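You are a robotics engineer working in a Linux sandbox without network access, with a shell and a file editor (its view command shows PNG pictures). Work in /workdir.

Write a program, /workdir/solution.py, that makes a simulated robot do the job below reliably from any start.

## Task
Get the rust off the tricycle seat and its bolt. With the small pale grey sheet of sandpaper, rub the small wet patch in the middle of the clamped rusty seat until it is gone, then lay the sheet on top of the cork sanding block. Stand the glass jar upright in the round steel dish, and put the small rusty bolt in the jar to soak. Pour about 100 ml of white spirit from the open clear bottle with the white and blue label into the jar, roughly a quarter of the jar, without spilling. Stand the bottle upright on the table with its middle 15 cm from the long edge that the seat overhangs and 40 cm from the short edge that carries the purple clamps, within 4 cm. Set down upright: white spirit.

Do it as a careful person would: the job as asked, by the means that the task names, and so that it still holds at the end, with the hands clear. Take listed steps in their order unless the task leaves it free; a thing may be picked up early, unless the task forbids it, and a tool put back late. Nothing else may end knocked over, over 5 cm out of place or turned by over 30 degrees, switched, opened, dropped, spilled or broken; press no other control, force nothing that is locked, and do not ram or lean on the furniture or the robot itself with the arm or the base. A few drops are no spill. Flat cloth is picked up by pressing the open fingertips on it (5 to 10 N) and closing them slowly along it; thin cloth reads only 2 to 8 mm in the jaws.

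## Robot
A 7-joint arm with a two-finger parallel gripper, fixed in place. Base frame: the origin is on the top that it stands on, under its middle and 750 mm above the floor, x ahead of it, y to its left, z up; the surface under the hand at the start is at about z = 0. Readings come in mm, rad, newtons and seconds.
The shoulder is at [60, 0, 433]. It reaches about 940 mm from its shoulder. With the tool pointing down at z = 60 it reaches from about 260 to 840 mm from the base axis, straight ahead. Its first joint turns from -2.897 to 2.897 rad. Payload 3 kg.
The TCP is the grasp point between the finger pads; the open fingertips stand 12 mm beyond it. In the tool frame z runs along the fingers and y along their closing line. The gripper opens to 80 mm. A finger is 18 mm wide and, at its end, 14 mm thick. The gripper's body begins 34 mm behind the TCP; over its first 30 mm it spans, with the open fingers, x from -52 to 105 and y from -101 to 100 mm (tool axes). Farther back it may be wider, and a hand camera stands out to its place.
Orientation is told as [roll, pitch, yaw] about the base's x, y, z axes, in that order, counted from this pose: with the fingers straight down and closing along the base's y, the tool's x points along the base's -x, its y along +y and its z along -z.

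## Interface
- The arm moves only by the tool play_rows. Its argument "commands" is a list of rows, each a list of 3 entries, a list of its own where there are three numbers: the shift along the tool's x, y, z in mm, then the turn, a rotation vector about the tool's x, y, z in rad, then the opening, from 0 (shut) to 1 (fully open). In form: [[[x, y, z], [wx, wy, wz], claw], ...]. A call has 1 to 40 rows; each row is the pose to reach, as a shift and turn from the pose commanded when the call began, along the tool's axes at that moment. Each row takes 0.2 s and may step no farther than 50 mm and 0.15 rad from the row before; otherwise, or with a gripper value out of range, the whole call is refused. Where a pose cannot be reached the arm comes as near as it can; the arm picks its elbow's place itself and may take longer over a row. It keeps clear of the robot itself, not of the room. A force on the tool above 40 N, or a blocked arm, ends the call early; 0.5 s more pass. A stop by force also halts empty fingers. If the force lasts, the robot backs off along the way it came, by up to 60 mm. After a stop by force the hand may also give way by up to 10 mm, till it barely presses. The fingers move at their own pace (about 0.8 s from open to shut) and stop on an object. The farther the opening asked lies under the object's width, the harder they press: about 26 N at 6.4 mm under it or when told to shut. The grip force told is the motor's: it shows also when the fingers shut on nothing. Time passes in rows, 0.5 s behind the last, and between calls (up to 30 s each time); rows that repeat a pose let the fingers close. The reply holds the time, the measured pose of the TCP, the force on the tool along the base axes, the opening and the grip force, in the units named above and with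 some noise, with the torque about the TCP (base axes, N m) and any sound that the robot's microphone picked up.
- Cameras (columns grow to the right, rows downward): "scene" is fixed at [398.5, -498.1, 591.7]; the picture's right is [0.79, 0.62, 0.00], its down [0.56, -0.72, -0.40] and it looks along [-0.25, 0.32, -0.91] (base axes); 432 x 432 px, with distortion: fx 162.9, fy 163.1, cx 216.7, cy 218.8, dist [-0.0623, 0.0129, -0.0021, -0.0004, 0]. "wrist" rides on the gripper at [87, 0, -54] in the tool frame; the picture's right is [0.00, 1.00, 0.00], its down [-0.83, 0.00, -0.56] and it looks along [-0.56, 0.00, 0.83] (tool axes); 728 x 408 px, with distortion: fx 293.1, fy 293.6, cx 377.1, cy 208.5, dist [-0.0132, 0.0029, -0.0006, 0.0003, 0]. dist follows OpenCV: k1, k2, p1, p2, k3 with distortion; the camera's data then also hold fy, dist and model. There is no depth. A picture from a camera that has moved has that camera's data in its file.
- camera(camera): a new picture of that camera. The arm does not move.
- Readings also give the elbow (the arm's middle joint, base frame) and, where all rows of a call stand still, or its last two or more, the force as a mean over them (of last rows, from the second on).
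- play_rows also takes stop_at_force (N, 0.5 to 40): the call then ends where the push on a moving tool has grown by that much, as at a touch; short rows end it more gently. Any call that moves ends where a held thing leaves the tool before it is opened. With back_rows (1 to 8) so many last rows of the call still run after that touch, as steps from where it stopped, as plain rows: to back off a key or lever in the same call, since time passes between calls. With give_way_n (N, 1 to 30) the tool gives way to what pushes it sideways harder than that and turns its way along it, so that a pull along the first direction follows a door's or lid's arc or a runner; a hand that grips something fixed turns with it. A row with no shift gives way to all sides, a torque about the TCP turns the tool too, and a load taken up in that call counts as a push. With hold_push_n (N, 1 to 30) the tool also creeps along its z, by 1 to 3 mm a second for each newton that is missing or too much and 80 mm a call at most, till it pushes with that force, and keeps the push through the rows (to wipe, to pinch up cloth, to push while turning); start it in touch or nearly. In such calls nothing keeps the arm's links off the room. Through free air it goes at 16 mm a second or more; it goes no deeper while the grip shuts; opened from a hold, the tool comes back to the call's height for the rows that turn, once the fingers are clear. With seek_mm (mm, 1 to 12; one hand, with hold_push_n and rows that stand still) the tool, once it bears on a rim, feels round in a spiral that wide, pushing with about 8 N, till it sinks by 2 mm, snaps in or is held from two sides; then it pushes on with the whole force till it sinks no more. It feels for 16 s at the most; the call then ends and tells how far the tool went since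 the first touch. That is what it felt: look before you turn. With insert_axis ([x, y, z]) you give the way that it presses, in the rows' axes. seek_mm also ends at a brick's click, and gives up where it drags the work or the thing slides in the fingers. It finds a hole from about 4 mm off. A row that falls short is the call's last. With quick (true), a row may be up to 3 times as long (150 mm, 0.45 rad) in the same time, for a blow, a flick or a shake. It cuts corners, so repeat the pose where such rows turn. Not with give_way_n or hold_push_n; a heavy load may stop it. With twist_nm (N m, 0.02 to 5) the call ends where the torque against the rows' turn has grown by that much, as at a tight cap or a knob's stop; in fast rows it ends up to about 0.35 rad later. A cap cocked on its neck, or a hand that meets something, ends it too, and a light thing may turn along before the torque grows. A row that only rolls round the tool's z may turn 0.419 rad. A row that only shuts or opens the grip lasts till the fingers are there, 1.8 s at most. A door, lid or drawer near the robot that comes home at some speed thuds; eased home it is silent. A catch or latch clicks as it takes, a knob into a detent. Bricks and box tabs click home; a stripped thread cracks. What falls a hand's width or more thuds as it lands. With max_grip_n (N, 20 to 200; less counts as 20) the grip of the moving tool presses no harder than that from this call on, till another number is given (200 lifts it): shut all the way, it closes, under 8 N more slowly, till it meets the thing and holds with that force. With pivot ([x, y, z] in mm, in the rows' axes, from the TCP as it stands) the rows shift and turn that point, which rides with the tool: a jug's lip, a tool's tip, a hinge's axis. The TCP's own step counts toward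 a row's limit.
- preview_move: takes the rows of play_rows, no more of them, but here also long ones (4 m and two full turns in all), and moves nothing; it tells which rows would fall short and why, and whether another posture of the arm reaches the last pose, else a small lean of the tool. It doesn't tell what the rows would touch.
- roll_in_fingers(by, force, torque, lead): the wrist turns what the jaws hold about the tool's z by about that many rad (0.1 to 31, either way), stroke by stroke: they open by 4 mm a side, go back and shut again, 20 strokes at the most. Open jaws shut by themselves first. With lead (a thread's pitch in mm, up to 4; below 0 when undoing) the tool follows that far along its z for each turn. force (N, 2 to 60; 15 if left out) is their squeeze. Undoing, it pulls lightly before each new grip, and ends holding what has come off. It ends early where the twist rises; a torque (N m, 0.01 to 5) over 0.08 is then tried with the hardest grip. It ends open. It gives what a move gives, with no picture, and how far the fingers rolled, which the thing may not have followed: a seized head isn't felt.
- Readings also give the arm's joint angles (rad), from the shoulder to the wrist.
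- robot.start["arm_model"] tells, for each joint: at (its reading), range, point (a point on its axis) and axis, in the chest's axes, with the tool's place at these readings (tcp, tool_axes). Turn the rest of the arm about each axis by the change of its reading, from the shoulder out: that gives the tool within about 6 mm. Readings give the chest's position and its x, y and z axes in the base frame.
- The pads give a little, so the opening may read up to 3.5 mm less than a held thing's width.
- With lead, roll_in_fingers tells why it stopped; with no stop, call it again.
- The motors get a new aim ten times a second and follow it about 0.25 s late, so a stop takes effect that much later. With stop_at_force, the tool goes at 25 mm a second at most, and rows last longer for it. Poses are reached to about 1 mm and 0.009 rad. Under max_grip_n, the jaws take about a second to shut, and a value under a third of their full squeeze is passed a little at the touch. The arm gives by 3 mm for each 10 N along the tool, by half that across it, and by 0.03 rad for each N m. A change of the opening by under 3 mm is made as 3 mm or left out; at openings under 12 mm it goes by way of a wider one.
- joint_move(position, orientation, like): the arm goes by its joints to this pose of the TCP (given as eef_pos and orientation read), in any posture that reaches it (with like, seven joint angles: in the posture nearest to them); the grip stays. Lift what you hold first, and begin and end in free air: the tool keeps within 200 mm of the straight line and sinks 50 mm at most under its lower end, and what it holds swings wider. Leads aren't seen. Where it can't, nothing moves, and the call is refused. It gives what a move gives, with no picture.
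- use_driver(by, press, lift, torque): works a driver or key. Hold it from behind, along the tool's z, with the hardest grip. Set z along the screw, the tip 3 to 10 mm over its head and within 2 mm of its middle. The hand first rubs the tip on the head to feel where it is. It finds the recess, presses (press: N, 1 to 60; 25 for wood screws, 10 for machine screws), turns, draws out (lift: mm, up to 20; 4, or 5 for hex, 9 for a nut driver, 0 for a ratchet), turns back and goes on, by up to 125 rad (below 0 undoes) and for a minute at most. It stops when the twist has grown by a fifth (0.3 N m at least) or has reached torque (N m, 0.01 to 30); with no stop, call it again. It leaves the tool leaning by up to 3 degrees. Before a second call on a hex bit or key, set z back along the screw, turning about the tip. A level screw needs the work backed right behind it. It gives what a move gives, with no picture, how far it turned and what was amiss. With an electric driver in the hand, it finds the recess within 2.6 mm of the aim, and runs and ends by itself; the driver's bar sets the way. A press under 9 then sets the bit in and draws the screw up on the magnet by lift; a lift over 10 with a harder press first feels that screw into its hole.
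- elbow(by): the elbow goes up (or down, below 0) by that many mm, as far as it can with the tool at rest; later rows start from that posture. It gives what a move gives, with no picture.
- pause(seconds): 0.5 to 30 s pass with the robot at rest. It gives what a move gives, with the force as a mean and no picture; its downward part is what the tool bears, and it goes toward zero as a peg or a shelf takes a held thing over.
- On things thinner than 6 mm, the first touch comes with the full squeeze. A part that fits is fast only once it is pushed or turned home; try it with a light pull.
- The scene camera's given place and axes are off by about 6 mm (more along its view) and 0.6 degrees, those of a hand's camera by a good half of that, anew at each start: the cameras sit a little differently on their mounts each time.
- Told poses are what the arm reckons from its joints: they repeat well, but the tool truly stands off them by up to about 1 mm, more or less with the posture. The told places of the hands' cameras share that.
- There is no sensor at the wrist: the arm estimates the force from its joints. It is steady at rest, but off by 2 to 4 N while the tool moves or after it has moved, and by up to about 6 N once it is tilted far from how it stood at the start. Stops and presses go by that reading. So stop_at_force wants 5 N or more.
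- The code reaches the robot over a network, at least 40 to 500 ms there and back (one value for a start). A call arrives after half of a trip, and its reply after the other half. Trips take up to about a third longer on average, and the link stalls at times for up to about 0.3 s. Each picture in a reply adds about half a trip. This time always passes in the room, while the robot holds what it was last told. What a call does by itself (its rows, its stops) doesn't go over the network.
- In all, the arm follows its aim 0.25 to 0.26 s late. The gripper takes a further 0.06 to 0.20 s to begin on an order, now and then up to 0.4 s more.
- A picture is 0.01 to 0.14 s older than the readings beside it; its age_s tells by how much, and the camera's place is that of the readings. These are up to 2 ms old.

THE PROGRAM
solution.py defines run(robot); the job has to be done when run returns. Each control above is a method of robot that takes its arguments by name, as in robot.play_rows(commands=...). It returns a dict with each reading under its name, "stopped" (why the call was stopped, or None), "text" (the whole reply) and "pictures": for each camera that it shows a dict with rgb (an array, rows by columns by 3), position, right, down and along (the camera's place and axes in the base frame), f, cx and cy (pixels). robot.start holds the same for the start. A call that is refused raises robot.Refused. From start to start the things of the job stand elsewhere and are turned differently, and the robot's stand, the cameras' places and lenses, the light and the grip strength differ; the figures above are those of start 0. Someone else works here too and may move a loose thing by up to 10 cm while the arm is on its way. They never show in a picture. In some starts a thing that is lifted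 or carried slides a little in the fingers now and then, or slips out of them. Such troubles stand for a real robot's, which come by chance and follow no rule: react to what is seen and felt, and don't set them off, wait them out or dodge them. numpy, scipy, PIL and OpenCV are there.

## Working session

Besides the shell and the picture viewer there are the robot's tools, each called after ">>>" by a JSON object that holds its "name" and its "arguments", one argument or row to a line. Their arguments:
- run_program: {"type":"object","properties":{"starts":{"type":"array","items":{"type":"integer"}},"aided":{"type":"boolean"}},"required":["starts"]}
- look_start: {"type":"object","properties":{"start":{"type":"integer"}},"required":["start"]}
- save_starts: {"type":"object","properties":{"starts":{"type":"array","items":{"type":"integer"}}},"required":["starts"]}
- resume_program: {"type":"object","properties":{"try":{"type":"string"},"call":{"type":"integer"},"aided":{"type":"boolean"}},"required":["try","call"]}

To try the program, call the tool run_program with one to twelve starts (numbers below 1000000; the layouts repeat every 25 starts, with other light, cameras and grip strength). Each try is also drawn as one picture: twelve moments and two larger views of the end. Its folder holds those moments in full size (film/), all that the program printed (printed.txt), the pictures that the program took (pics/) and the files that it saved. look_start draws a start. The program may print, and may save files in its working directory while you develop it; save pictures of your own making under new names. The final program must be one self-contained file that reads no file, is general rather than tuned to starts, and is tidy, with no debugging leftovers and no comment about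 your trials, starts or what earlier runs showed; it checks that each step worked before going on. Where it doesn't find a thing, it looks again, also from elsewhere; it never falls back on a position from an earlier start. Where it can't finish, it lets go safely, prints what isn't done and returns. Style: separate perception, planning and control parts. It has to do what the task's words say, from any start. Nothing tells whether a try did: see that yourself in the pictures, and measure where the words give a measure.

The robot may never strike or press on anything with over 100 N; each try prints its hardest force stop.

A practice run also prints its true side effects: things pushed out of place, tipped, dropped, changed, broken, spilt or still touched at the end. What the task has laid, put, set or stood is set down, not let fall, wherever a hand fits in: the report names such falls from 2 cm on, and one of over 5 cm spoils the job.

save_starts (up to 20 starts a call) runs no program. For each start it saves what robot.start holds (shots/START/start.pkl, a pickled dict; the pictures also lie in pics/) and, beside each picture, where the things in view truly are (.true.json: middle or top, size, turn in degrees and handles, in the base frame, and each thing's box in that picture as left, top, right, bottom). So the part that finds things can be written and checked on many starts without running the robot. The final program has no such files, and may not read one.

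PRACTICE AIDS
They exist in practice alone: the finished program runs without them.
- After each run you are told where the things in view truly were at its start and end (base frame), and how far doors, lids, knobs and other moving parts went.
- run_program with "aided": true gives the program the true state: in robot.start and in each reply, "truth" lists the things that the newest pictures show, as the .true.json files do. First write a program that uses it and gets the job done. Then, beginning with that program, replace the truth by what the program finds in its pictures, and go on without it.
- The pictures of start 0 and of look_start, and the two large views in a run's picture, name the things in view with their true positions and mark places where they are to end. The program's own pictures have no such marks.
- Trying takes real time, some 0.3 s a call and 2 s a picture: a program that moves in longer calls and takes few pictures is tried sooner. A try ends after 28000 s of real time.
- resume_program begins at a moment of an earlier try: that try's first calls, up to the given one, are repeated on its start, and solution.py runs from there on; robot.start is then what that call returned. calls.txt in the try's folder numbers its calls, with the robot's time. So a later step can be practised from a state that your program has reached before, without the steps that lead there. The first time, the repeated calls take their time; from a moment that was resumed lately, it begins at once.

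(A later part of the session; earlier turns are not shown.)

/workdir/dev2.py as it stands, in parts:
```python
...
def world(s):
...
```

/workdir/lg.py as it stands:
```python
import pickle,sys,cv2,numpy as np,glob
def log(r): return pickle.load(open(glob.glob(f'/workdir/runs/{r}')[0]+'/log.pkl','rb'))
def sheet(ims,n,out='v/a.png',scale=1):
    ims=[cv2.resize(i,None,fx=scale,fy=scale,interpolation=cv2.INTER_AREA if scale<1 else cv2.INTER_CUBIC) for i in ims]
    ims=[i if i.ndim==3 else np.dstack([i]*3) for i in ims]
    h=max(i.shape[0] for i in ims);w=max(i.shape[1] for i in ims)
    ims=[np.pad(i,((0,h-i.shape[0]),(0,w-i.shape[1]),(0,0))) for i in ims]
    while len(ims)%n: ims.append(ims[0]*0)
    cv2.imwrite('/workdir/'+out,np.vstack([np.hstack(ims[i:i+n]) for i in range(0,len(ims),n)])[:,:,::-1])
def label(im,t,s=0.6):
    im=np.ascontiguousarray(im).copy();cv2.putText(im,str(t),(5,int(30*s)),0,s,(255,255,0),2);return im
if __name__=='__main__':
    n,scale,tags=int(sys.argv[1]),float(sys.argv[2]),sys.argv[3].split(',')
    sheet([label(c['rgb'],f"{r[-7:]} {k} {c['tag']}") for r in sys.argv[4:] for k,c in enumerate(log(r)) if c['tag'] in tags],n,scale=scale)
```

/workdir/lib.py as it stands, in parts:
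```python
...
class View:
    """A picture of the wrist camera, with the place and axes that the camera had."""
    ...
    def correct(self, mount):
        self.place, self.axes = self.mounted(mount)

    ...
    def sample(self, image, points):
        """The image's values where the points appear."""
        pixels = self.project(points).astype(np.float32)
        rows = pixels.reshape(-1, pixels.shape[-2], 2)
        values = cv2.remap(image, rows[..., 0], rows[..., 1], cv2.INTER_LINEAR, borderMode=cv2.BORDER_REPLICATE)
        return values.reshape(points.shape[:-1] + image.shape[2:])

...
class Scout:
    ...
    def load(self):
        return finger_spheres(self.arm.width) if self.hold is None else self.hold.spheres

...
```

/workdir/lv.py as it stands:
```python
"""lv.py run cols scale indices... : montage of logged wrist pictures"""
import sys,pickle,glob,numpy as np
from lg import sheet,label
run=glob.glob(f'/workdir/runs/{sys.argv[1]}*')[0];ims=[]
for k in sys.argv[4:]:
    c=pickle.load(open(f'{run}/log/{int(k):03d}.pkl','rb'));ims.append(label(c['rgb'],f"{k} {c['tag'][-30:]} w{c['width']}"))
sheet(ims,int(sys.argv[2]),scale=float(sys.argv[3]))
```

>>> {"name": "resume_program", "arguments": {
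  "try": "032_start18",
  "call": 83,
  "aided": true
}}

```text
start 18: the program ran to its end; ended at 312 s after 11 calls; force stops 0; side effects: brush jar is still touched; picture: runs/033_start18/film.png
truly, at the start (base frame, mm): sandpaper middle [380.0, 270.0, 1.0], its own corners [[352.0, 307.0, 0.0], [371.0, 225.0, 0.0], [408.0, 233.0, 0.0], [389.0, 315.0, 0.0]], 100% lying open; sanding block middle [608.0, 259.0, 15.0], turned -113.0 degrees; glass jar middle [267.0, 430.0, 50.0], turned 8.0 degrees; steel parts dish middle [187.0, 169.0, 21.0], turned 94.0 degrees; rusty bolt middle [323.0, 208.0, 15.0], turned 168.0 degrees; white spirit bottle middle [533.0, 110.0, 122.0], turned -97.0 degrees
truly, at the end (base frame, mm): sanding block middle [607.0, 259.0, 15.0], turned -113.0 degrees; glass jar middle [266.0, 427.0, 54.0], turned 7.0 degrees; white spirit bottle middle [533.0, 110.0, 122.0], turned -97.0 degrees; side bar clamp middle [467.0, 545.0, -112.0], turned -77.0 degrees; side clamp release lever middle [458.0, 583.0, -40.0], turned to -0.0 degrees (shut 0.0, open 12.0); side clamp jaw middle [460.0, 577.0, -72.0], slid to 45.6 (shut 0.0, open 195.0); side clamp trigger middle [448.0, 630.0, -93.0], turned to -0.0 degrees (shut 0.0, open 17.0); tricycle seat middle [594.0, 450.0, 8.0], turned -90.0 degrees; corner bar clamp middle [631.0, 551.0, -112.0], turned -88.0 degrees; corner clamp release lever middle [629.0, 589.0, -40.0], turned to -0.0 degrees (shut 0.0, open 12.0); corner clamp jaw middle [629.0, 584.0, -72.0], slid to 45.6 (shut 0.0, open 195.0); corner clamp trigger middle [627.0, 638.0, -93.0], turned to -0.0 degrees (shut 0.0, open 17.0)
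truly, parts that move: lamp head turns from -30 (shut) to 30 (open) degrees: 0 at the start, 0 to 0 on the way, 0 at the end; lamp button slides from 0 (shut) to 4 (open) mm: -0 at the start, -0 to -0 on the way, -0 at the end; cordless drill wire brush turns from 0 (shut) to 360 (open) degrees: 0 at the start, 0 to 0 on the way, 0 at the end; side clamp release lever turns from 0 (shut) to 12 (open) degrees: -0 at the start, -0 to -0 on the way, -0 at the end; corner clamp release lever turns from 0 (shut) to 12 (open) degrees: -0 at the start, -0 to -0 on the way, -0 at the end; side clamp jaw slides from 0 (shut) to 195 (open) mm: 45.6 at the start, 45.6 to 45.6 on the way, 45.6 at the end; corner clamp jaw slides from 0 (shut) to 195 (open) mm: 45.6 at the start, 45.6 to 45.6 on the way, 45.6 at the end; side clamp trigger turns from 0 (shut) to 17 (open) degrees: -0 at the start, -0 to -0 on the way, -0 at the end
ramp 298.4 5.7 16.0 None
clock: 298.4
eef_pos: [268.1, 467.8, 96.5]
orientation: [0.005, 0.431, 0.005]
force: [-2.7, -0.3, 3.5]
mean force: [-2.41, -0.14, 2.91]
moment: [-0.07, -0.22, 0.05]
gripper_width: 5.7
grip_force: 16.0
joint angles: [1.639, 0.752, -0.569, 2.065, 1.035, 0.948, 0.307]
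elbow: [86.0, 269.0, 616.1]
joints allow a turn about the tool's z of: [1.745, -5.236]
chest position: [0.2, 0.1, 433.0]
chest axes: [[1.0, 0.0, 0.0], [0.0, 1.0, 0.0], [0.0, 0.0, 1.0]]
again 299.2 5.7 16.1 None
pause 5.7 15.3
up 5.7 16.3
down 5.7 16.1
open 303.9 29.6 0.5 None
shut 305.1 5.7 26.3 None
open 306.2 29.6 0.2 None
ramp2 309.0 5.7 20.4 None
open 310.6 29.6 0.0 None
ramp3 312.3 5.7 26.2 None
```

```bash
cd /workdir
cat src/c_view.py src/d_find.py
```

```text
class View:
    """A picture of the wrist camera, with the place and axes that the camera had."""

    def __init__(self, picture, hand_place, hand_axes, opening):
        self.rgb = np.asarray(picture["rgb"], np.float32)
        self.focal = np.array([picture["f"], picture.get("fy", picture["f"])])
        self.centre = np.array([picture["cx"], picture["cy"]])
        self.distortion = picture.get("dist", [0.0] * 5)
        self.told_place = np.array(picture["position"], float)
        self.told_axes = Rotation.from_matrix(np.array([picture[k] for k in ("right", "down", "along")]).T).as_matrix()
        self.hand_place, self.hand_axes = hand_place, hand_axes
        self.correct(np.zeros(6))
        self.free = self.beside_fingers(opening)

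    def mounted(self, mount):
        """Place and axes of a camera that sits off its told mount by a shift and a turn."""
        return (self.told_place + self.told_axes @ mount[:3],
                self.told_axes @ Rotation.from_rotvec(mount[3:]).as_matrix())

    def correct(self, mount):
        self.place, self.axes = self.mounted(mount)

    def project(self, points):
        """Pixel columns and rows; far off the picture for points that the camera cannot see."""
        local = (points - self.place) @ self.axes
        x, y = np.moveaxis(local[..., :2] / np.maximum(local[..., 2:], 1e-3), -1, 0).clip(-3, 3)
        k1, k2, p1, p2, _ = self.distortion
        square = x * x + y * y
        gain = 1 + k1 * square + k2 * square ** 2
        bent = np.stack([x * gain + 2 * p1 * x * y + p2 * (square + 2 * x * x),
                         y * gain + 2 * p2 * x * y + p1 * (square + 2 * y * y)], -1)
        return np.where(local[..., 2:] > 1, bent * self.focal + self.centre, -1000.0)

    def placed(self, bottle):
        """A bottle's pose, turned from tool axes into the base frame."""
        return BottlePose(self.hand_place + bottle.middle @ self.hand_axes.T, bottle.axis @ self.hand_axes.T)

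    def beside_fingers(self, opening):
        free = np.ones(self.rgb.shape[:2], np.float32)
        for side in (-1, 1):
            corners = np.array([(x * half, side * (opening / 2 + y), z) for x in (-1, 1)
                                for half, z, thick in ((13, TIP + 3, 19), (18, -30, 40)) for y in (-4, thick)])
            pixels = self.project(self.hand_place + corners @ self.hand_axes.T)
            cv2.fillConvexPoly(free, cv2.convexHull(pixels.astype(np.int32)), 0.0)
        return free

    def sample(self, image, points):
        """The image's values where the points appear."""
        pixels = self.project(points).astype(np.float32)
        rows = pixels.reshape(-1, pixels.shape[-2], 2)
        values = cv2.remap(image, rows[..., 0], rows[..., 1], cv2.INTER_LINEAR, borderMode=cv2.BORDER_REPLICATE)
        return values.reshape(points.shape[:-1] + image.shape[2:])

    def sees(self, points):
        """Whether the points are in the picture, and hidden neither by the fingers nor by the robot's plate."""
        pixels = self.project(points)
        inside = ((pixels > 1) & (pixels < np.array(self.rgb.shape[1::-1]) - 2)).all(-1)
        return inside & (self.sample(self.free, points) > 0.99) & ~behind_plate(self.place, points)

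    def sharpness(self, points):
        """Pixels for each mm across the line of sight."""
        return self.focal[0] / np.maximum((points - self.place) @ self.axes[:, 2], 1)

    @cached_property
    def shade(self):
        """Logarithm of the brightness: contrasts in it do not depend on the light."""
        return np.log(self.rgb.mean(2) + 8)

    @cached_property
    def tint(self):
        """Red against green and blue against green, as logarithms."""
        logs = np.log(cv2.GaussianBlur(self.rgb, (0, 0), 0.8) + 8)
        return logs[..., [0, 2]] - logs[..., 1:2]


def behind_plate(eye, points):
    low, high = (PLATE_CORNERS - eye)[:, None] / ((points - eye).reshape(-1, 3) + 1e-9)
    enter, leave = np.minimum(low, high).max(1), np.maximum(low, high).min(1)
    return ((enter < leave) & (enter > 0) & (enter < 1)).reshape(points.shape[:-1])


class Grid:
    """Square cells on a level plane round a middle; rows run along x and columns along y."""

    def __init__(self, middle, half, cell):
        count = int(np.ceil(half / cell))
        steps = np.arange(-count, count + 1) * cell
        self.cell, self.shape = cell, (len(steps), len(steps))
        self.corner = np.asarray(middle[:2], float) + steps[0]
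        self.xy = np.asarray(middle[:2], float) + np.stack(np.meshgrid(steps, steps, indexing="ij"), -1)

    def at(self, z):
        return np.dstack([self.xy, np.full(self.shape, float(z))])

    def index(self, points):
        """Rows and columns of the cells that hold the points, or of the nearest at the border."""
        cells = np.rint((points[..., :2] - self.corner) / self.cell).astype(int).clip(0, self.shape[0] - 1)
        return cells[..., 0], cells[..., 1]

    def best(self, score):
        cell = np.unravel_index(np.argmax(score), self.shape)
        return at_height(self.xy[cell], 0), float(score[cell])


def blur(image, sigma):
    return cv2.GaussianBlur(np.asarray(image, np.float32), (0, 0), sigma)


def grain(image, sigma):
    """Fine detail of even contrast, as bytes."""
    detail = blur(image, 0.7) - blur(image, sigma)
    detail /= np.sqrt(blur(detail ** 2, 2 * sigma)) + 0.008
    return np.clip(128 + 50 * detail, 0, 255).astype(np.uint8)


def find_mount(views, grid):
    """How the camera sits off its told mount: so that the marks on the bench agree between the views."""
    ground = grid.at(0)
    plans = [grain(view.sample(view.shade, ground), 4) for view in views]
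    clear = [ndimage.binary_erosion(view.sees(ground) & (np.linalg.norm(ground - view.place, axis=2) < 750),
                                    iterations=10) for view in views]
    matches = []
    for i, j in itertools.combinations(range(len(views)), 2):
        marks = cv2.goodFeaturesToTrack(plans[i], 150, 0.05, 12, mask=(clear[i] & clear[j]).astype(np.uint8),
                                        blockSize=9)
        if marks is None:
            continue
        found, kept, error = cv2.calcOpticalFlowPyrLK(plans[i], plans[j], marks, None, winSize=(21, 21), maxLevel=2)
        kept = (kept[:, 0] > 0) & (error[:, 0] < 22) & (np.abs(found - marks).max((1, 2)) * grid.cell < 20)
        spots = [np.c_[grid.corner + cells[kept, 0, ::-1] * grid.cell, np.zeros(kept.sum())] for cells in (marks, found)]
        matches.append([(views[k], (spot - views[k].place) @ views[k].axes) for k, spot in zip((i, j), spots)])

    def on_bench(view, rays, mount):
        place, axes = view.mounted(mount)
        rays = rays @ axes.T
        return place[:2] - rays[:, :2] * place[2] / rays[:, 2:]

    def misfit(mount):
        gaps = [(on_bench(*first, mount) - on_bench(*second, mount)).ravel() for first, second in matches]
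        return np.concatenate(gaps + [mount / MOUNT_PLAY])

    mount = np.zeros(6)
    for tolerance in (3.0, 0.6):
        mount = least_squares(misfit, mount, loss="cauchy", f_scale=tolerance, x_scale=MOUNT_PLAY).x
    return mount


class Relief:
    """The heights of the surfaces that two views from side by side show."""

    SHIFTS = 128

    def __init__(self, first, second):
        if (second.place - first.place) @ first.axes[:, 0] < 0:
            first, second = second, first
        base = second.place - first.place
        down = unit(np.cross(first.axes[:, 2] + second.axes[:, 2], base))
        self.place, self.axes = first.place, np.array([unit(base), down, np.cross(unit(base), down)]).T
        self.focal, self.centre = first.focal[0], first.centre + [self.SHIFTS, 0]
        pixels = np.dstack(np.meshgrid(np.arange(first.rgb.shape[1] + self.SHIFTS), np.arange(first.rgb.shape[0])))
        rays = np.dstack([(pixels - self.centre) / self.focal, np.ones(pixels.shape[:2])]) @ self.axes.T
        images = [grain(view.sample(view.shade, view.place + 150 * rays), 3) for view in (first, second)]
        matcher = cv2.StereoSGBM_create(0, self.SHIFTS, 7, P1=400, P2=3200, disp12MaxDiff=1, preFilterCap=63,
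                                        uniquenessRatio=12, speckleWindowSize=120, speckleRange=1)
        shift = matcher.compute(*images) / 16
        points = first.place + rays * (self.focal * np.linalg.norm(base) / np.maximum(shift, 1))[..., None]
        known = (shift > 2) & (rays[..., 2] < -0.1) & first.sees(points) & second.sees(points)
        self.image = np.pad(np.where(known, points[..., 2], np.nan), 1, constant_values=np.nan)

    def heights(self, points):
        """The height of what is seen in the direction of each point; NaN where that is not known."""
        local = (points - self.place) @ self.axes
        pixels = local[..., :2] / np.maximum(local[..., 2:], 1e-3) * self.focal + self.centre + 1.5
        columns, rows = np.moveaxis(pixels.clip(0, np.array(self.image.shape[::-1]) - 1).astype(int), -1, 0)
        return self.image[rows, columns]
def filtered(image, kernel):
    return cv2.filter2D(np.asarray(image, np.float32), -1, kernel.astype(np.float32), borderType=cv2.BORDER_CONSTANT)


class Overhead:
    """What some views show on level planes, as maps over a grid, and how well shapes fit there."""

    def __init__(self, views, grid, reliefs=()):
        self.views, self.grid, self.reliefs = views, grid, reliefs
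        self.allowed = np.ones(grid.shape, bool)
        self.maps = {}

    def best(self, score):
        """The allowed place with the highest score, and that score."""
        return self.grid.best(np.where(self.allowed, score, -1))

    def level(self, z, tolerance=10.0):
        """Near 1 where stereo finds a surface at this height, near -1 where it finds another, else 0."""
        if (z, tolerance) not in self.maps:
            points = self.grid.at(z)
            gaps = np.array([np.abs(relief.heights(points) - z) for relief in self.reliefs]).reshape(-1, *self.grid.shape)
            agree, differ = (gaps <= tolerance).sum(0), (gaps > tolerance).sum(0)
            self.maps[z, tolerance] = (agree - differ) / (agree + differ + 0.5)
        return self.maps[z, tolerance]

    def doubt(self, z, region):
        """How firmly stereo denies a surface at this height over the region."""
        return np.maximum(-filtered(self.level(z), region / region.sum()), 0)

    def fused(self, z, measure):
        """The views' weighted mean of a measure on the plane z, and where that plane is seen."""
        if (z, measure) not in self.maps:
            points = self.grid.at(z)
            total, weight = 0.0, np.full(self.grid.shape, 1e-9)
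            for view in self.views:
                steepness = (view.place[2] - z) / np.linalg.norm(points - view.place, axis=2)
                share = view.sees(points) * (steepness > 0.2) * steepness * view.sharpness(points) ** 2
                if share.any():
                    total, weight = total + share * measure(view, points, self.grid.cell), weight + share
            self.maps[z, measure] = total / weight, weight > 1e-6
        return self.maps[z, measure]

    def distances(self, radius, half=(0.0, 0.0), yaw=0.0, rim=25.0):
        """A stencil of distances from the outline of a circle or rectangle."""
        stencil = Grid(np.zeros(2), radius + np.hypot(*half) + rim, self.grid.cell)
        return Solid(np.zeros(2), radius, np.inf, half, yaw).distance(stencil.at(0))

    def outline(self, z, distances):
        """For each cell, from 0 to 1: how much of the outline shows as edges, if its middle lies there."""
        edges, seen = self.fused(z, edge_directions)
        band = np.exp(-0.5 * (distances / max(self.grid.cell, 1.0)) ** 2)
        along_x, along_y = np.gradient(distances, self.grid.cell)
        normals = band * (along_x + 1j * along_y) ** 2 / band.sum()
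        agreement = filtered(edges.real, normals.real) + filtered(edges.imag, normals.imag)
        return agreement / np.maximum(filtered(seen, band / band.sum()), 0.7)

    def mean(self, z, measure, region):
        values, seen = self.fused(z, measure)
        usual = np.median(values[seen]) if seen.any() else 0.0
        return usual + filtered((values - usual) * seen, region) / np.maximum(filtered(seen, region), 0.3 * region.sum())

    def contrast(self, z, measure, distances, side=True):
        """How much a measure inside the outline exceeds that next to it."""
        return self.mean(z, measure, distances < -1) - self.mean(z, measure, (distances > 2) & (distances < 12) & side)

    def circles(self, heights_and_radii):
        return np.mean([self.outline(z, self.distances(r, rim=8)) for z, r in heights_and_radii], 0)

    def best_turned(self, score):
        """Place, yaw and score of the best fit of a shape that may be turned any way."""
        def fits(yaws):
            return max(((*self.best(score(yaw)), yaw) for yaw in yaws), key=lambda fit: fit[1])
        place, best, yaw = fits(fits(around(48)[:24])[2] + np.arange(-4, 5) * DEG)
        return place, yaw, best


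def edge_directions(view, points, cell):
    """Edges as complex numbers with twice their normal's angle; strong and faint ones count alike."""
    layers = blur(view.sample(np.dstack([view.shade, 1.5 * view.tint]), points), 0.7)
    along_x, along_y = np.gradient(layers, axis=(0, 1))
    slopes = (along_x + 1j * along_y) / np.minimum(view.sharpness(points) * cell, 1.5)[..., None]
    return (slopes ** 2).sum(2) / ((np.abs(slopes) ** 2).sum(2) + 0.03 ** 2)


def brightness(view, points, cell):
    return view.sample(view.shade, points)


def greyness(view, points, cell):
    """Blue against red: low on wood, rust and cork."""
    return view.sample(view.tint, points) @ [-1.0, 1.0]


def redness(view, points, cell):
    return view.sample(view.tint, points)[..., 0]


def purple(view, points, cell):
    red, blue = np.moveaxis(view.sample(view.tint, points), -1, 0)
    return (red > 0.15) & (blue > 0.06) & (red > blue - 0.1)


def speckle(view, points, cell):
    """Fine detail that runs in no direction."""
    return np.minimum(np.sqrt(view.sample(cv2.cornerMinEigenVal(view.shade, 5), points)), 0.05)


def spot_darkness(view, points, cell):
    shade = view.sample(view.shade, points)
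    size = int(16 / cell) | 1
    surround = cv2.morphologyEx(blur(shade, 1 / cell), cv2.MORPH_CLOSE,
                                cv2.getStructuringElement(cv2.MORPH_ELLIPSE, (size, size)))
    return np.minimum(surround - shade, 0.7)


def find_jar(overhead, foot=0.0):
    rim, bands = (overhead.circles([(foot + z, radius) for z, radius in rings]) for rings in (JAR_RIM, JAR_BANDS))
    place, score = overhead.best(0.6 * rim + 0.4 * bands)
    return Solid(at_height(place, foot), JAR_RADIUS, foot + JAR_HEIGHT), score


def find_dish(overhead):
    rim = overhead.circles([(DISH_HEIGHT, DISH_RADIUS)])
    steel = overhead.contrast(DISH_HEIGHT, greyness, overhead.distances(DISH_RADIUS))
    place, score = overhead.best(rim + 0.3 * np.clip(steel, 0, 0.5))
    return Solid(place, DISH_RADIUS, DISH_HEIGHT, wall=5.0), score


def find_bottle(overhead):
    label = overhead.circles([(LABEL_TOP, BOTTLE_RADIUS + 0.5)])
    ring = overhead.distances(RING_RADIUS - 1.5)
    red = overhead.mean(RING_HEIGHT, redness, np.abs(ring) < 2) - overhead.mean(RING_HEIGHT, redness, ring < -5)
    neck = overhead.circles([(RING_HEIGHT, RING_RADIUS), (BOTTLE_HEIGHT, BOTTLE_NECK - 0.5)])
    place, score = overhead.best(0.5 * label + 0.4 * neck + 0.3 * np.minimum(red, 0.5))
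    return Solid(place, BOTTLE_RADIUS, BOTTLE_HEIGHT), score


def find_block(overhead):
    half, top = np.array(BLOCK_SIZE[:2]) / 2, BLOCK_SIZE[2]

    def score(yaw):
        shape = overhead.distances(0, half, yaw)
        return (overhead.outline(top, shape) + 20 * overhead.contrast(top, speckle, shape)
                - overhead.doubt(top, shape < 0))
    place, yaw, best = overhead.best_turned(score)
    return Solid(place, 0.0, top, half, yaw), best


def find_sheet(overhead, foot=0.0):
    half = np.array(SHEET_SIZE) / 2

    def score(yaw):
        shape = overhead.distances(0, half, yaw)
        along_x, along_y = np.gradient(shape)
        sides = np.rint((np.arctan2(along_y, along_x) - yaw) / (np.pi / 2)) % 4
        grey = np.sort([overhead.contrast(foot, greyness, shape, sides == side) for side in range(4)], 0)[:2].mean(0)
        dark = np.maximum(-overhead.contrast(foot, brightness, shape) - 0.25, 0)
        return overhead.outline(foot, shape) + 2.5 * np.minimum(grey, 0.15) - dark - overhead.doubt(foot, shape < 0)
    place, yaw, best = overhead.best_turned(score)
    return Solid(at_height(place, foot), 0.0, foot + 1, half, yaw), best


def find_bolt(overhead):
    shank, head = (overhead.distances(radius, rim=3) <= 0 for radius in (2.5, 5.0))
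    levels = [overhead.mean(z, spot_darkness, region)
              for z, region in ((2.0, head), (11.0, shank), (20.0, shank), (BOLT_HEIGHT - 1, shank))]
    beyond = np.mean([overhead.mean(z, spot_darkness, shank) for z in (-14.0, BOLT_HEIGHT + 10)], 0)
    doubt = overhead.doubt(0.0, overhead.distances(25.0) < 0)
    place, score = overhead.best(0.5 * (np.mean(levels, 0) + np.min(levels, 0)) - 0.7 * beyond - doubt)
    return Solid(place, 6.0, BOLT_HEIGHT), score
```

```bash
cd /workdir && cat src/e_room.py src/f_bottle.py; cat mock.py mock_hooks.py
```

```text
@dataclass
class Corner:
    """The bench's corner by the seat; length and width point along its edges, into the top."""
    place: np.ndarray
    length: np.ndarray
    width: np.ndarray

    def spot(self, from_long_edge, from_short_edge):
        return self.place + self.width * from_long_edge + self.length * from_short_edge

    def inside(self, points):
        """The distance from the nearer of the two edges; negative beyond them."""
        return np.minimum((points - self.place) @ self.length, (points - self.place) @ self.width)


def find_clamps(overhead):
    share = overhead.mean(CLAMP_TOP - 10, purple, overhead.distances(10.0) < 0)
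    place, score = overhead.grid.best(share)
    near = (np.linalg.norm(overhead.grid.xy - place[:2], axis=2) < 220) & (share > 0.4 * score)
    if not near.any():
        return place, 0.0
    cells = overhead.grid.xy[near]
    return at_height((cells.min(0) + cells.max(0)) / 2, 0), score


def find_corner(overhead, clamps):
    """Two square lines next to the clamps, with the top on one side of them and depth on the other."""
    edges, top = overhead.fused(0.0, edge_directions)[0], overhead.level(0.0, 60.0)
    offsets, bins = overhead.grid.at(0) - clamps, np.arange(-330.5, 331)

    def profile(values, yaw, cells):
        sums = np.histogram(offsets[cells] @ heading(yaw), bins, weights=values[cells])[0]
        return ndimage.gaussian_filter1d(sums, overhead.grid.cell) * overhead.grid.cell ** 2

    def lines(yaw, cells):
        return profile((edges * np.exp(-2j * yaw)).real, yaw, cells)

    def edge(inward, onward, farthest):
        along = offsets @ heading(onward)
        strip = (along > 100) & (along < 500)
        step = ndimage.correlate1d(profile(top, inward, strip), np.r_[-np.ones(60), np.ones(60)] / 120)
        score = np.sqrt(lines(inward, strip).clip(0) * step.clip(0)) / 400 * (np.abs(bins[1:]) < farthest)
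        return score.max(), heading(inward) * (bins[score.argmax()] + 0.5)

    def fit(length, width):
        (short, start), (long, side) = edge(length, width, 50), edge(width, length, 260)
        return Corner(clamps + start + side, heading(length), heading(width)), min(short, long) + 0.2 * max(short, long)

    strong = np.abs(edges) > 0.4
    square = max(around(720)[:180], key=lambda yaw: lines(yaw, strong).max() + lines(yaw + np.pi / 2, strong).max())
    return max((fit(yaw, yaw + hand * np.pi / 2) for yaw in square + around(4) for hand in (1, -1)), key=lambda f: f[1])


def find_seat(overhead, clamps):
    """The middle of the raised plate next to the clamps; the score is its share of a seat's area."""
    grid = overhead.grid
    raised_cells = blur(overhead.level(SEAT_TOP, 8.0) - overhead.level(0.0, 8.0), 8 / grid.cell) > 0.05
    raised_cells &= np.linalg.norm(grid.xy - clamps[:2], axis=2) < 260
    body = ndimage.binary_opening(ndimage.binary_fill_holes(raised_cells), overhead.distances(30.0, rim=0) < 0)
    labels, count = ndimage.label(body)
    if not count:
        return clamps, 0.0
    cells = grid.xy[labels == 1 + np.argmax(np.bincount(labels.ravel())[1:])]
    return at_height(cells.mean(0), SEAT_TOP), len(cells) * grid.cell ** 2 / SEAT_AREA


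def wet_look(view, points, cell):
    """A film of liquid veils the rust in grey, and does not darken it."""
    return greyness(view, points, cell) + 0.3 * view.sample(view.shade, points)


def find_patch(overhead):
    """The middle and the cells of the greyest spot on the seat, and how much it stands out."""
    grid = overhead.grid
    look = overhead.fused(SEAT_TOP + 1, wet_look)[0]
    shape = overhead.distances(PATCH_RADIUS)
    stands_out = (overhead.mean(SEAT_TOP + 1, wet_look, shape < -3)
                  - overhead.mean(SEAT_TOP + 1, wet_look, (shape > 6) & (shape < 18)))
    place, score = grid.best(np.where(np.linalg.norm(grid.xy - grid.xy.mean((0, 1)), axis=2) < 40, stands_out, -1))
    radii = np.linalg.norm(grid.xy - place[:2], axis=2)
    cells = (blur(look, 1.5 / grid.cell) > np.median(look[radii < 10]) - 0.45 * score) & (radii < 2 * PATCH_RADIUS)
    cells = ndimage.binary_opening(cells, overhead.distances(5.0, rim=0) < 0)
    return at_height(grid.xy[cells].mean(0) if cells.any() else place, SEAT_TOP), cells, score


class Clutter:
    """Whatever else stands on the bench: the room that stereo shows to be taken, or does not show to be free."""

    CELL = 10.0
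    IGNORED = 35.0
    top = 300.0

    def __init__(self, reliefs, middle, corner, known):
        self.grid = Grid(middle, 720, self.CELL)
        levels = np.arange(self.IGNORED, self.top, self.CELL)
        points = np.stack([self.grid.at(z) for z in levels], 2)
        hits, passes = np.zeros((2, *points.shape[:3]))
        for relief in reliefs:
            under = levels - relief.heights(points)
            hits += np.abs(under) <= self.CELL
            passes += under > self.CELL
        ground = self.grid.at(0)
        bare = blur(Overhead([], self.grid, reliefs).level(0.0, 20.0), 1.0) > 0.25
        unseen = (hits + passes == 0) & (~bare & (corner.inside(ground) > 0))[..., None]
        taken = (hits > passes) | ndimage.binary_opening(unseen, np.ones((3, 3, 3)))
        for solid in known:
            taken[solid.distance(ground) < 30] = False
        groups = ndimage.label(taken)[0]
        taken &= np.isin(groups, groups[..., 0]) & (np.bincount(groups.ravel()) >= 25)[groups]
        self.tops = (taken * levels).max(2)
        columns = self.tops[..., None] >= np.arange(self.IGNORED, self.top + 150, self.CELL)
        self.room = ndimage.distance_transform_edt(~columns, self.CELL) - self.CELL / 2

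    def distance(self, points):
        cells = (points - np.r_[self.grid.corner, self.IGNORED]) / self.CELL
        return ndimage.map_coordinates(self.room, cells.reshape(-1, 3).T, order=1, mode="nearest").reshape(cells.shape[:-1])
def edge_picture(view, faintest, spread):
    """The picture's edges as two layers: the cosine and sine of twice their normal's angle."""
    down, right = np.gradient(blur(view.shade, 1.0))
    slopes = right + 1j * down
    edges = slopes ** 2 / (np.abs(slopes) ** 2 + faintest ** 2) * view.free
    return blur(np.dstack([edges.real, edges.imag]), spread)


def along_curves(view, edges, curves):
    """How well the edges follow curves in space, whose points run along the last axis but one."""
    pixels = view.project(curves)
    steps = np.gradient(pixels @ [1, 1j], axis=-1)
    normals = -steps ** 2 / (np.abs(steps) ** 2 + 1e-9)
    values = view.sample(edges, curves) @ [1, 1j]
    inside = ((pixels > 0) & (pixels < np.array(edges.shape[1::-1]) - 1)).all(-1)
    return (values * normals.conj()).real * inside


def bottle_radius(heights):
    return np.interp(heights, *BOTTLE_PROFILE.T)


@dataclass
class BottlePose:
    """The middle of the label's upper edge, and the direction from foot to mouth; or many of them."""
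    middle: np.ndarray
    axis: np.ndarray

    def at(self, height):
        return self.middle + self.axis * (height - LABEL_TOP)

    def wall(self, heights, radii, angles, toward):
        """Points round the axis; the angles count from the side that faces in a direction."""
        axis = self.axis[..., None, :]
        first = unit(toward - axis * (toward * axis).sum(-1, keepdims=True))
        rays = first * np.cos(angles)[..., None] + np.cross(axis, first) * np.sin(angles)[..., None]
        return self.middle[..., None, :] + axis * (heights - LABEL_TOP)[..., None] + rays * radii[..., None]

    def curves(self, eye):
        """The label's two edges and the bottle's two contours, as seen from the eye."""
        toward = (eye - self.middle)[..., None, :]
        eye_height = (toward * self.axis[..., None, :]).sum(-1)
        eye_radius = np.sqrt((toward ** 2).sum(-1) - eye_height ** 2)
        heights, circle = np.linspace(LABEL_FOOT, 200, 90), around(90)
        radii = bottle_radius(heights)
        grazing = (radii - np.gradient(radii, heights) * (heights - LABEL_TOP - eye_height)) / eye_radius
        angles = np.arccos(grazing.clip(-1, 1))
        label = np.full(90, BOTTLE_RADIUS)
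        return np.stack([self.wall(np.full(90, LABEL_TOP), label, circle, toward),
                         self.wall(np.full(90, LABEL_FOOT), label, circle, toward),
                         self.wall(heights, radii, angles, toward), self.wall(heights, radii, -angles, toward)], -3)


def fit_bottle(views, guess, play):
    """The pose in tool axes that fits the views best, within a play of shifts and turns, and its score."""
    random = np.random.default_rng(0)

    def varied(changes):
        return BottlePose(guess.middle + changes[..., :3], unit(guess.axis + np.cross(changes[..., 3:], guess.axis)))

    def scores(changes, pictures):
        fits = [along_curves(view, edges, view.placed(varied(changes)).curves(view.place)).mean(-1) @ [2, 0.5, 1, 1]
                for view, edges in zip(views, pictures)]
        return np.mean(fits, 0) - 0.02 * ((changes / play) ** 2).sum(-1)

    best = random.normal(size=(1500, 6)) * play
    for spread, share in ((5.0, 0.0), (5.0, 0.3), (3.0, 0.2), (3.0, 0.12), (1.5, 0.08), (1.5, 0.05), (1.0, 0.03)):
        parents = best[random.integers(len(best), size=(3, 500))]
        children = parents[0] + 0.5 * (parents[1] - parents[2]) * (share > 0) + random.normal(size=(500, 6)) * play * share
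        tried = np.vstack([best, children])
        marks = scores(tried, [edge_picture(view, 0.02, spread) for view in views])
        best = tried[np.argsort(-marks)[:25]]
    return varied(best[0]), marks.max()


class Liquid:
    """The liquid in a bottle that is tilted from upright; its level counts up from the middle of the foot."""

    HEIGHTS = np.arange(BOTTLE_FLOOR + 0.5, BOTTLE_HEIGHT)

    def __init__(self, tilt):
        self.cos, self.sin = np.cos(tilt), max(np.sin(tilt), 1e-3)
        self.radii = bottle_radius(self.HEIGHTS) - BOTTLE_WALL

    def shore_angles(self, level):
        return np.arccos(((self.HEIGHTS * self.cos - level) / self.sin / self.radii).clip(-1, 1))

    def volume(self, level):
        angles = self.shore_angles(level)
        return (self.radii ** 2 * (angles - np.sin(2 * angles) / 2)).sum() / 1000

    def level(self, volume):
        return brentq(lambda level: self.volume(level) - volume, -300, 300)

    def kept(self, head):
        """What stays in the bottle while the liquid stands that high over the lip."""
        return self.volume(BOTTLE_HEIGHT * self.cos - self.radii[-1] * self.sin + head)


def tilt_keeping(volume, head):
    """The tilt at which the bottle keeps that volume."""
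    return brentq(lambda tilt: Liquid(tilt).kept(head) - max(volume, 3.0), 20 * DEG, 120 * DEG)


def shore_evidence(view, bottle, volumes):
    """For each volume, how well its shore line shows on the wall of the tilted bottle."""
    bottle = view.placed(bottle)
    liquid = Liquid(np.arccos(bottle.axis[2]))
    angles = np.array([liquid.shore_angles(liquid.level(volume)) for volume in volumes])
    edges = edge_picture(view, 0.01, 1.2)
    evidence = 0.0
    for side in (1, -1):
        shores = bottle.wall(liquid.HEIGHTS, liquid.radii, side * angles, -UP)
        lengths = np.linalg.norm(np.gradient(view.project(shores), axis=1), axis=2).clip(0, 8)
        evidence += (along_curves(view, edges, shores) * lengths * (angles > 0) * (angles < np.pi)).sum(1)
    return evidence / view.focal[0]
"""Offline run of the job's control and planning: perfect arm, no perception. usage: mock.py run_or_start ..."""
import sys,os,time,pickle,glob
import lib
from lib import *
from dev2 import world,sheet_of
from multiprocessing import Pool
class Refused(Exception): pass
class Fake:
    Refused=Refused
    def __init__(s,S):
        s.start=pickle.load(open(f'/workdir/shots/{S%25}/start.pkl','rb'));s.kin=Kinematics(s.start);s.q=np.array(s.start['joint angles'])[None];s.w=80;s.t=0;s.job=None
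        s.p=np.array(s.start['eef_pos']);s.R=Rotation.from_euler('xyz',s.start['orientation']).as_matrix()@TOOL_DOWN;s.jumps=0;s.ease=9
    def read(s,stopped=None):
        with warnings.catch_warnings(action='ignore'): o=Rotation.from_matrix(s.R@TOOL_DOWN).as_euler('xyz')
        return {'eef_pos':s.p,'orientation':o,'joint angles':s.q[0],'gripper_width':s.w,'stopped':stopped,'clock':s.t,'grip_force':0}
    def play_rows(s,commands,stop_at_force=None,**k):
        assert len(commands)<=40
        p,R=s.p,s.R;last=(np.zeros(3),Rotation.identity())
        for sh,tu,cl in commands:
            r=Rotation.from_rotvec(tu)
            if np.linalg.norm(sh-last[0])>50 or (last[1].inv()*r).magnitude()>0.15 or not 0<=cl<=1: raise Refused('row')
            last=(np.array(sh),r);s.p,s.R=p+R@sh,R@r.as_matrix();s.q,miss=s.kin.solve(s.q,s.p,s.R,8);s.t+=0.2;s.ease=min(s.ease,s.kin.ease(s.q)[0])
            if miss[0]>5: print('   short',miss)
            s.w=cl*80 if cl>0 else (70 if s.R[2,0]>0.9 or s.w==70 else 4)
        s.t+=0.5
        if stop_at_force==5.0: s.p=s.p+UP*8;return s.read('touch')
        return s.read()
    def joint_move(s,position,orientation,like):
        s.p=np.array(position);s.R=Rotation.from_euler('xyz',orientation).as_matrix()@TOOL_DOWN;s.q=np.array(like)[None];s.t+=4;s.jumps+=1;return s.read()
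    def pause(s,seconds): s.t+=seconds;return s.read()
def one(arg):
    S=int(arg.split('start')[-1]);robot=Fake(S);job=Job(robot);sc=job.scene;W,yaw,th,fx=world(S);out=[]
    if 'start' in arg:
        st=pickle.load(open(f'runs/{arg}/before_rub_patch.pkl','rb'));vars(sc).update(st['scene']);job.arm.angles=st['angles'];robot.p=st['pose'][:3];robot.R=axes_of(st['pose']);robot.q=st['joints'][None];job.arm.reading=robot.read()
    else:
        class U:
            top=300
            def distance(s,p): return np.min([f.distance(p) for f in fx[1:]],0)
        hid={7:(-487,-87),19:(-470,-197),21:(-432,-169),22:(-486,-61)}
        sc.things=dict(th,sheet=replace(sheet_of(W,yaw),place=W(-440,0,0)));sc.things.setdefault('bolt',Solid(W(*hid.get(S,(-500,-60)),0) if S else np.array([69.,-160,0]),6,29))
        sc.seat=Solid(W(-622,240,16),85,16);sc.clutter=U();sc.corner=Corner(W(-720,270,0),heading(yaw),heading(yaw-np.pi/2));sc.middle=W(-440,0,0)
    job.scout.view=lambda:None;sc.look_for=lambda n,v,p:sc.things[n]
    job.line_up=lambda h,g:g
    def seat(target):
        job.scout.look_at(target,165,(22,27,34,45));return W(-617,236,16),0,0
    exec(open('mock_hooks.py').read(),dict(globals(),**locals()))
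    ch=job.scout.planner.choose
    def choose(*a):
        w,p=ch(*a);out.append(f"{w or ''}{'j' if p.entry is not None else ''}{'!' if p.mark<0.25 else '.'}");return w,p
    job.scout.planner.choose=choose
    t=time.time()
    for words,step in job.steps[1:]:
        out.append(' '+step.__name__[:5]+':')
        try: step()
        except (Trouble,Refused) as e: out.append(f'FAIL({e})');break
        if step.__name__=='pour': out.append(f"lip{job.pouring.path.heights[-3]:.0f}")
    return f"{arg} {time.time()-t:.0f}s sim{robot.t:.0f} ease{robot.ease:.2f}"+''.join(out)
if __name__=='__main__':
    with Pool(2) as p:
        for o in p.imap(one,sys.argv[1:]): print(o,flush=True)
job.inspect_seat=seat
def gauge(tilts,least,most):
    for t in tilts: job.pouring.tip(t)
    return (140. if job.pouring.full is None else 42.),1
job.pouring.gauge=gauge
```

```bash
cd /workdir && cat > pch.py <<'E'
"""pch.py run... : the seat inspections of runs, picture and rectified"""
import sys,pickle,glob
from lib import *
from lg import sheet,label
from dev2 import world
ims=[]
for r in sys.argv[1:]:
  for run in sorted(glob.glob(f'/workdir/runs/{r}*')):
    W,yaw,_,_=world(int(run.split('start')[-1]))
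    for f in sorted(glob.glob(run+'/log/*.pkl')):
        c=pickle.load(open(f,'rb'))
        if 'inspect_seat' in c['tag']:
            v=View(c,c['tcp'],c['axes'],c['width']);v.correct(c['mount'])
            g=np.array([[W(-617+x,236+y,17) for x in np.arange(-75,75,.5)] for y in np.arange(75,-75,-.5)])
            ims.append(label(v.sample(v.rgb,g).clip(0,255).astype(np.uint8),run.split('/')[-1]+' '+f[-7:-4],0.5))
sheet(ims,min(len(ims),6),scale=1 if len(ims)<5 else 0.75)
E
python pch.py 032; python lv.py 032 2 0.9 21 23 24 25; cp v/a.png v/b.png; python pch.py 032
```

```text
(no output)
```

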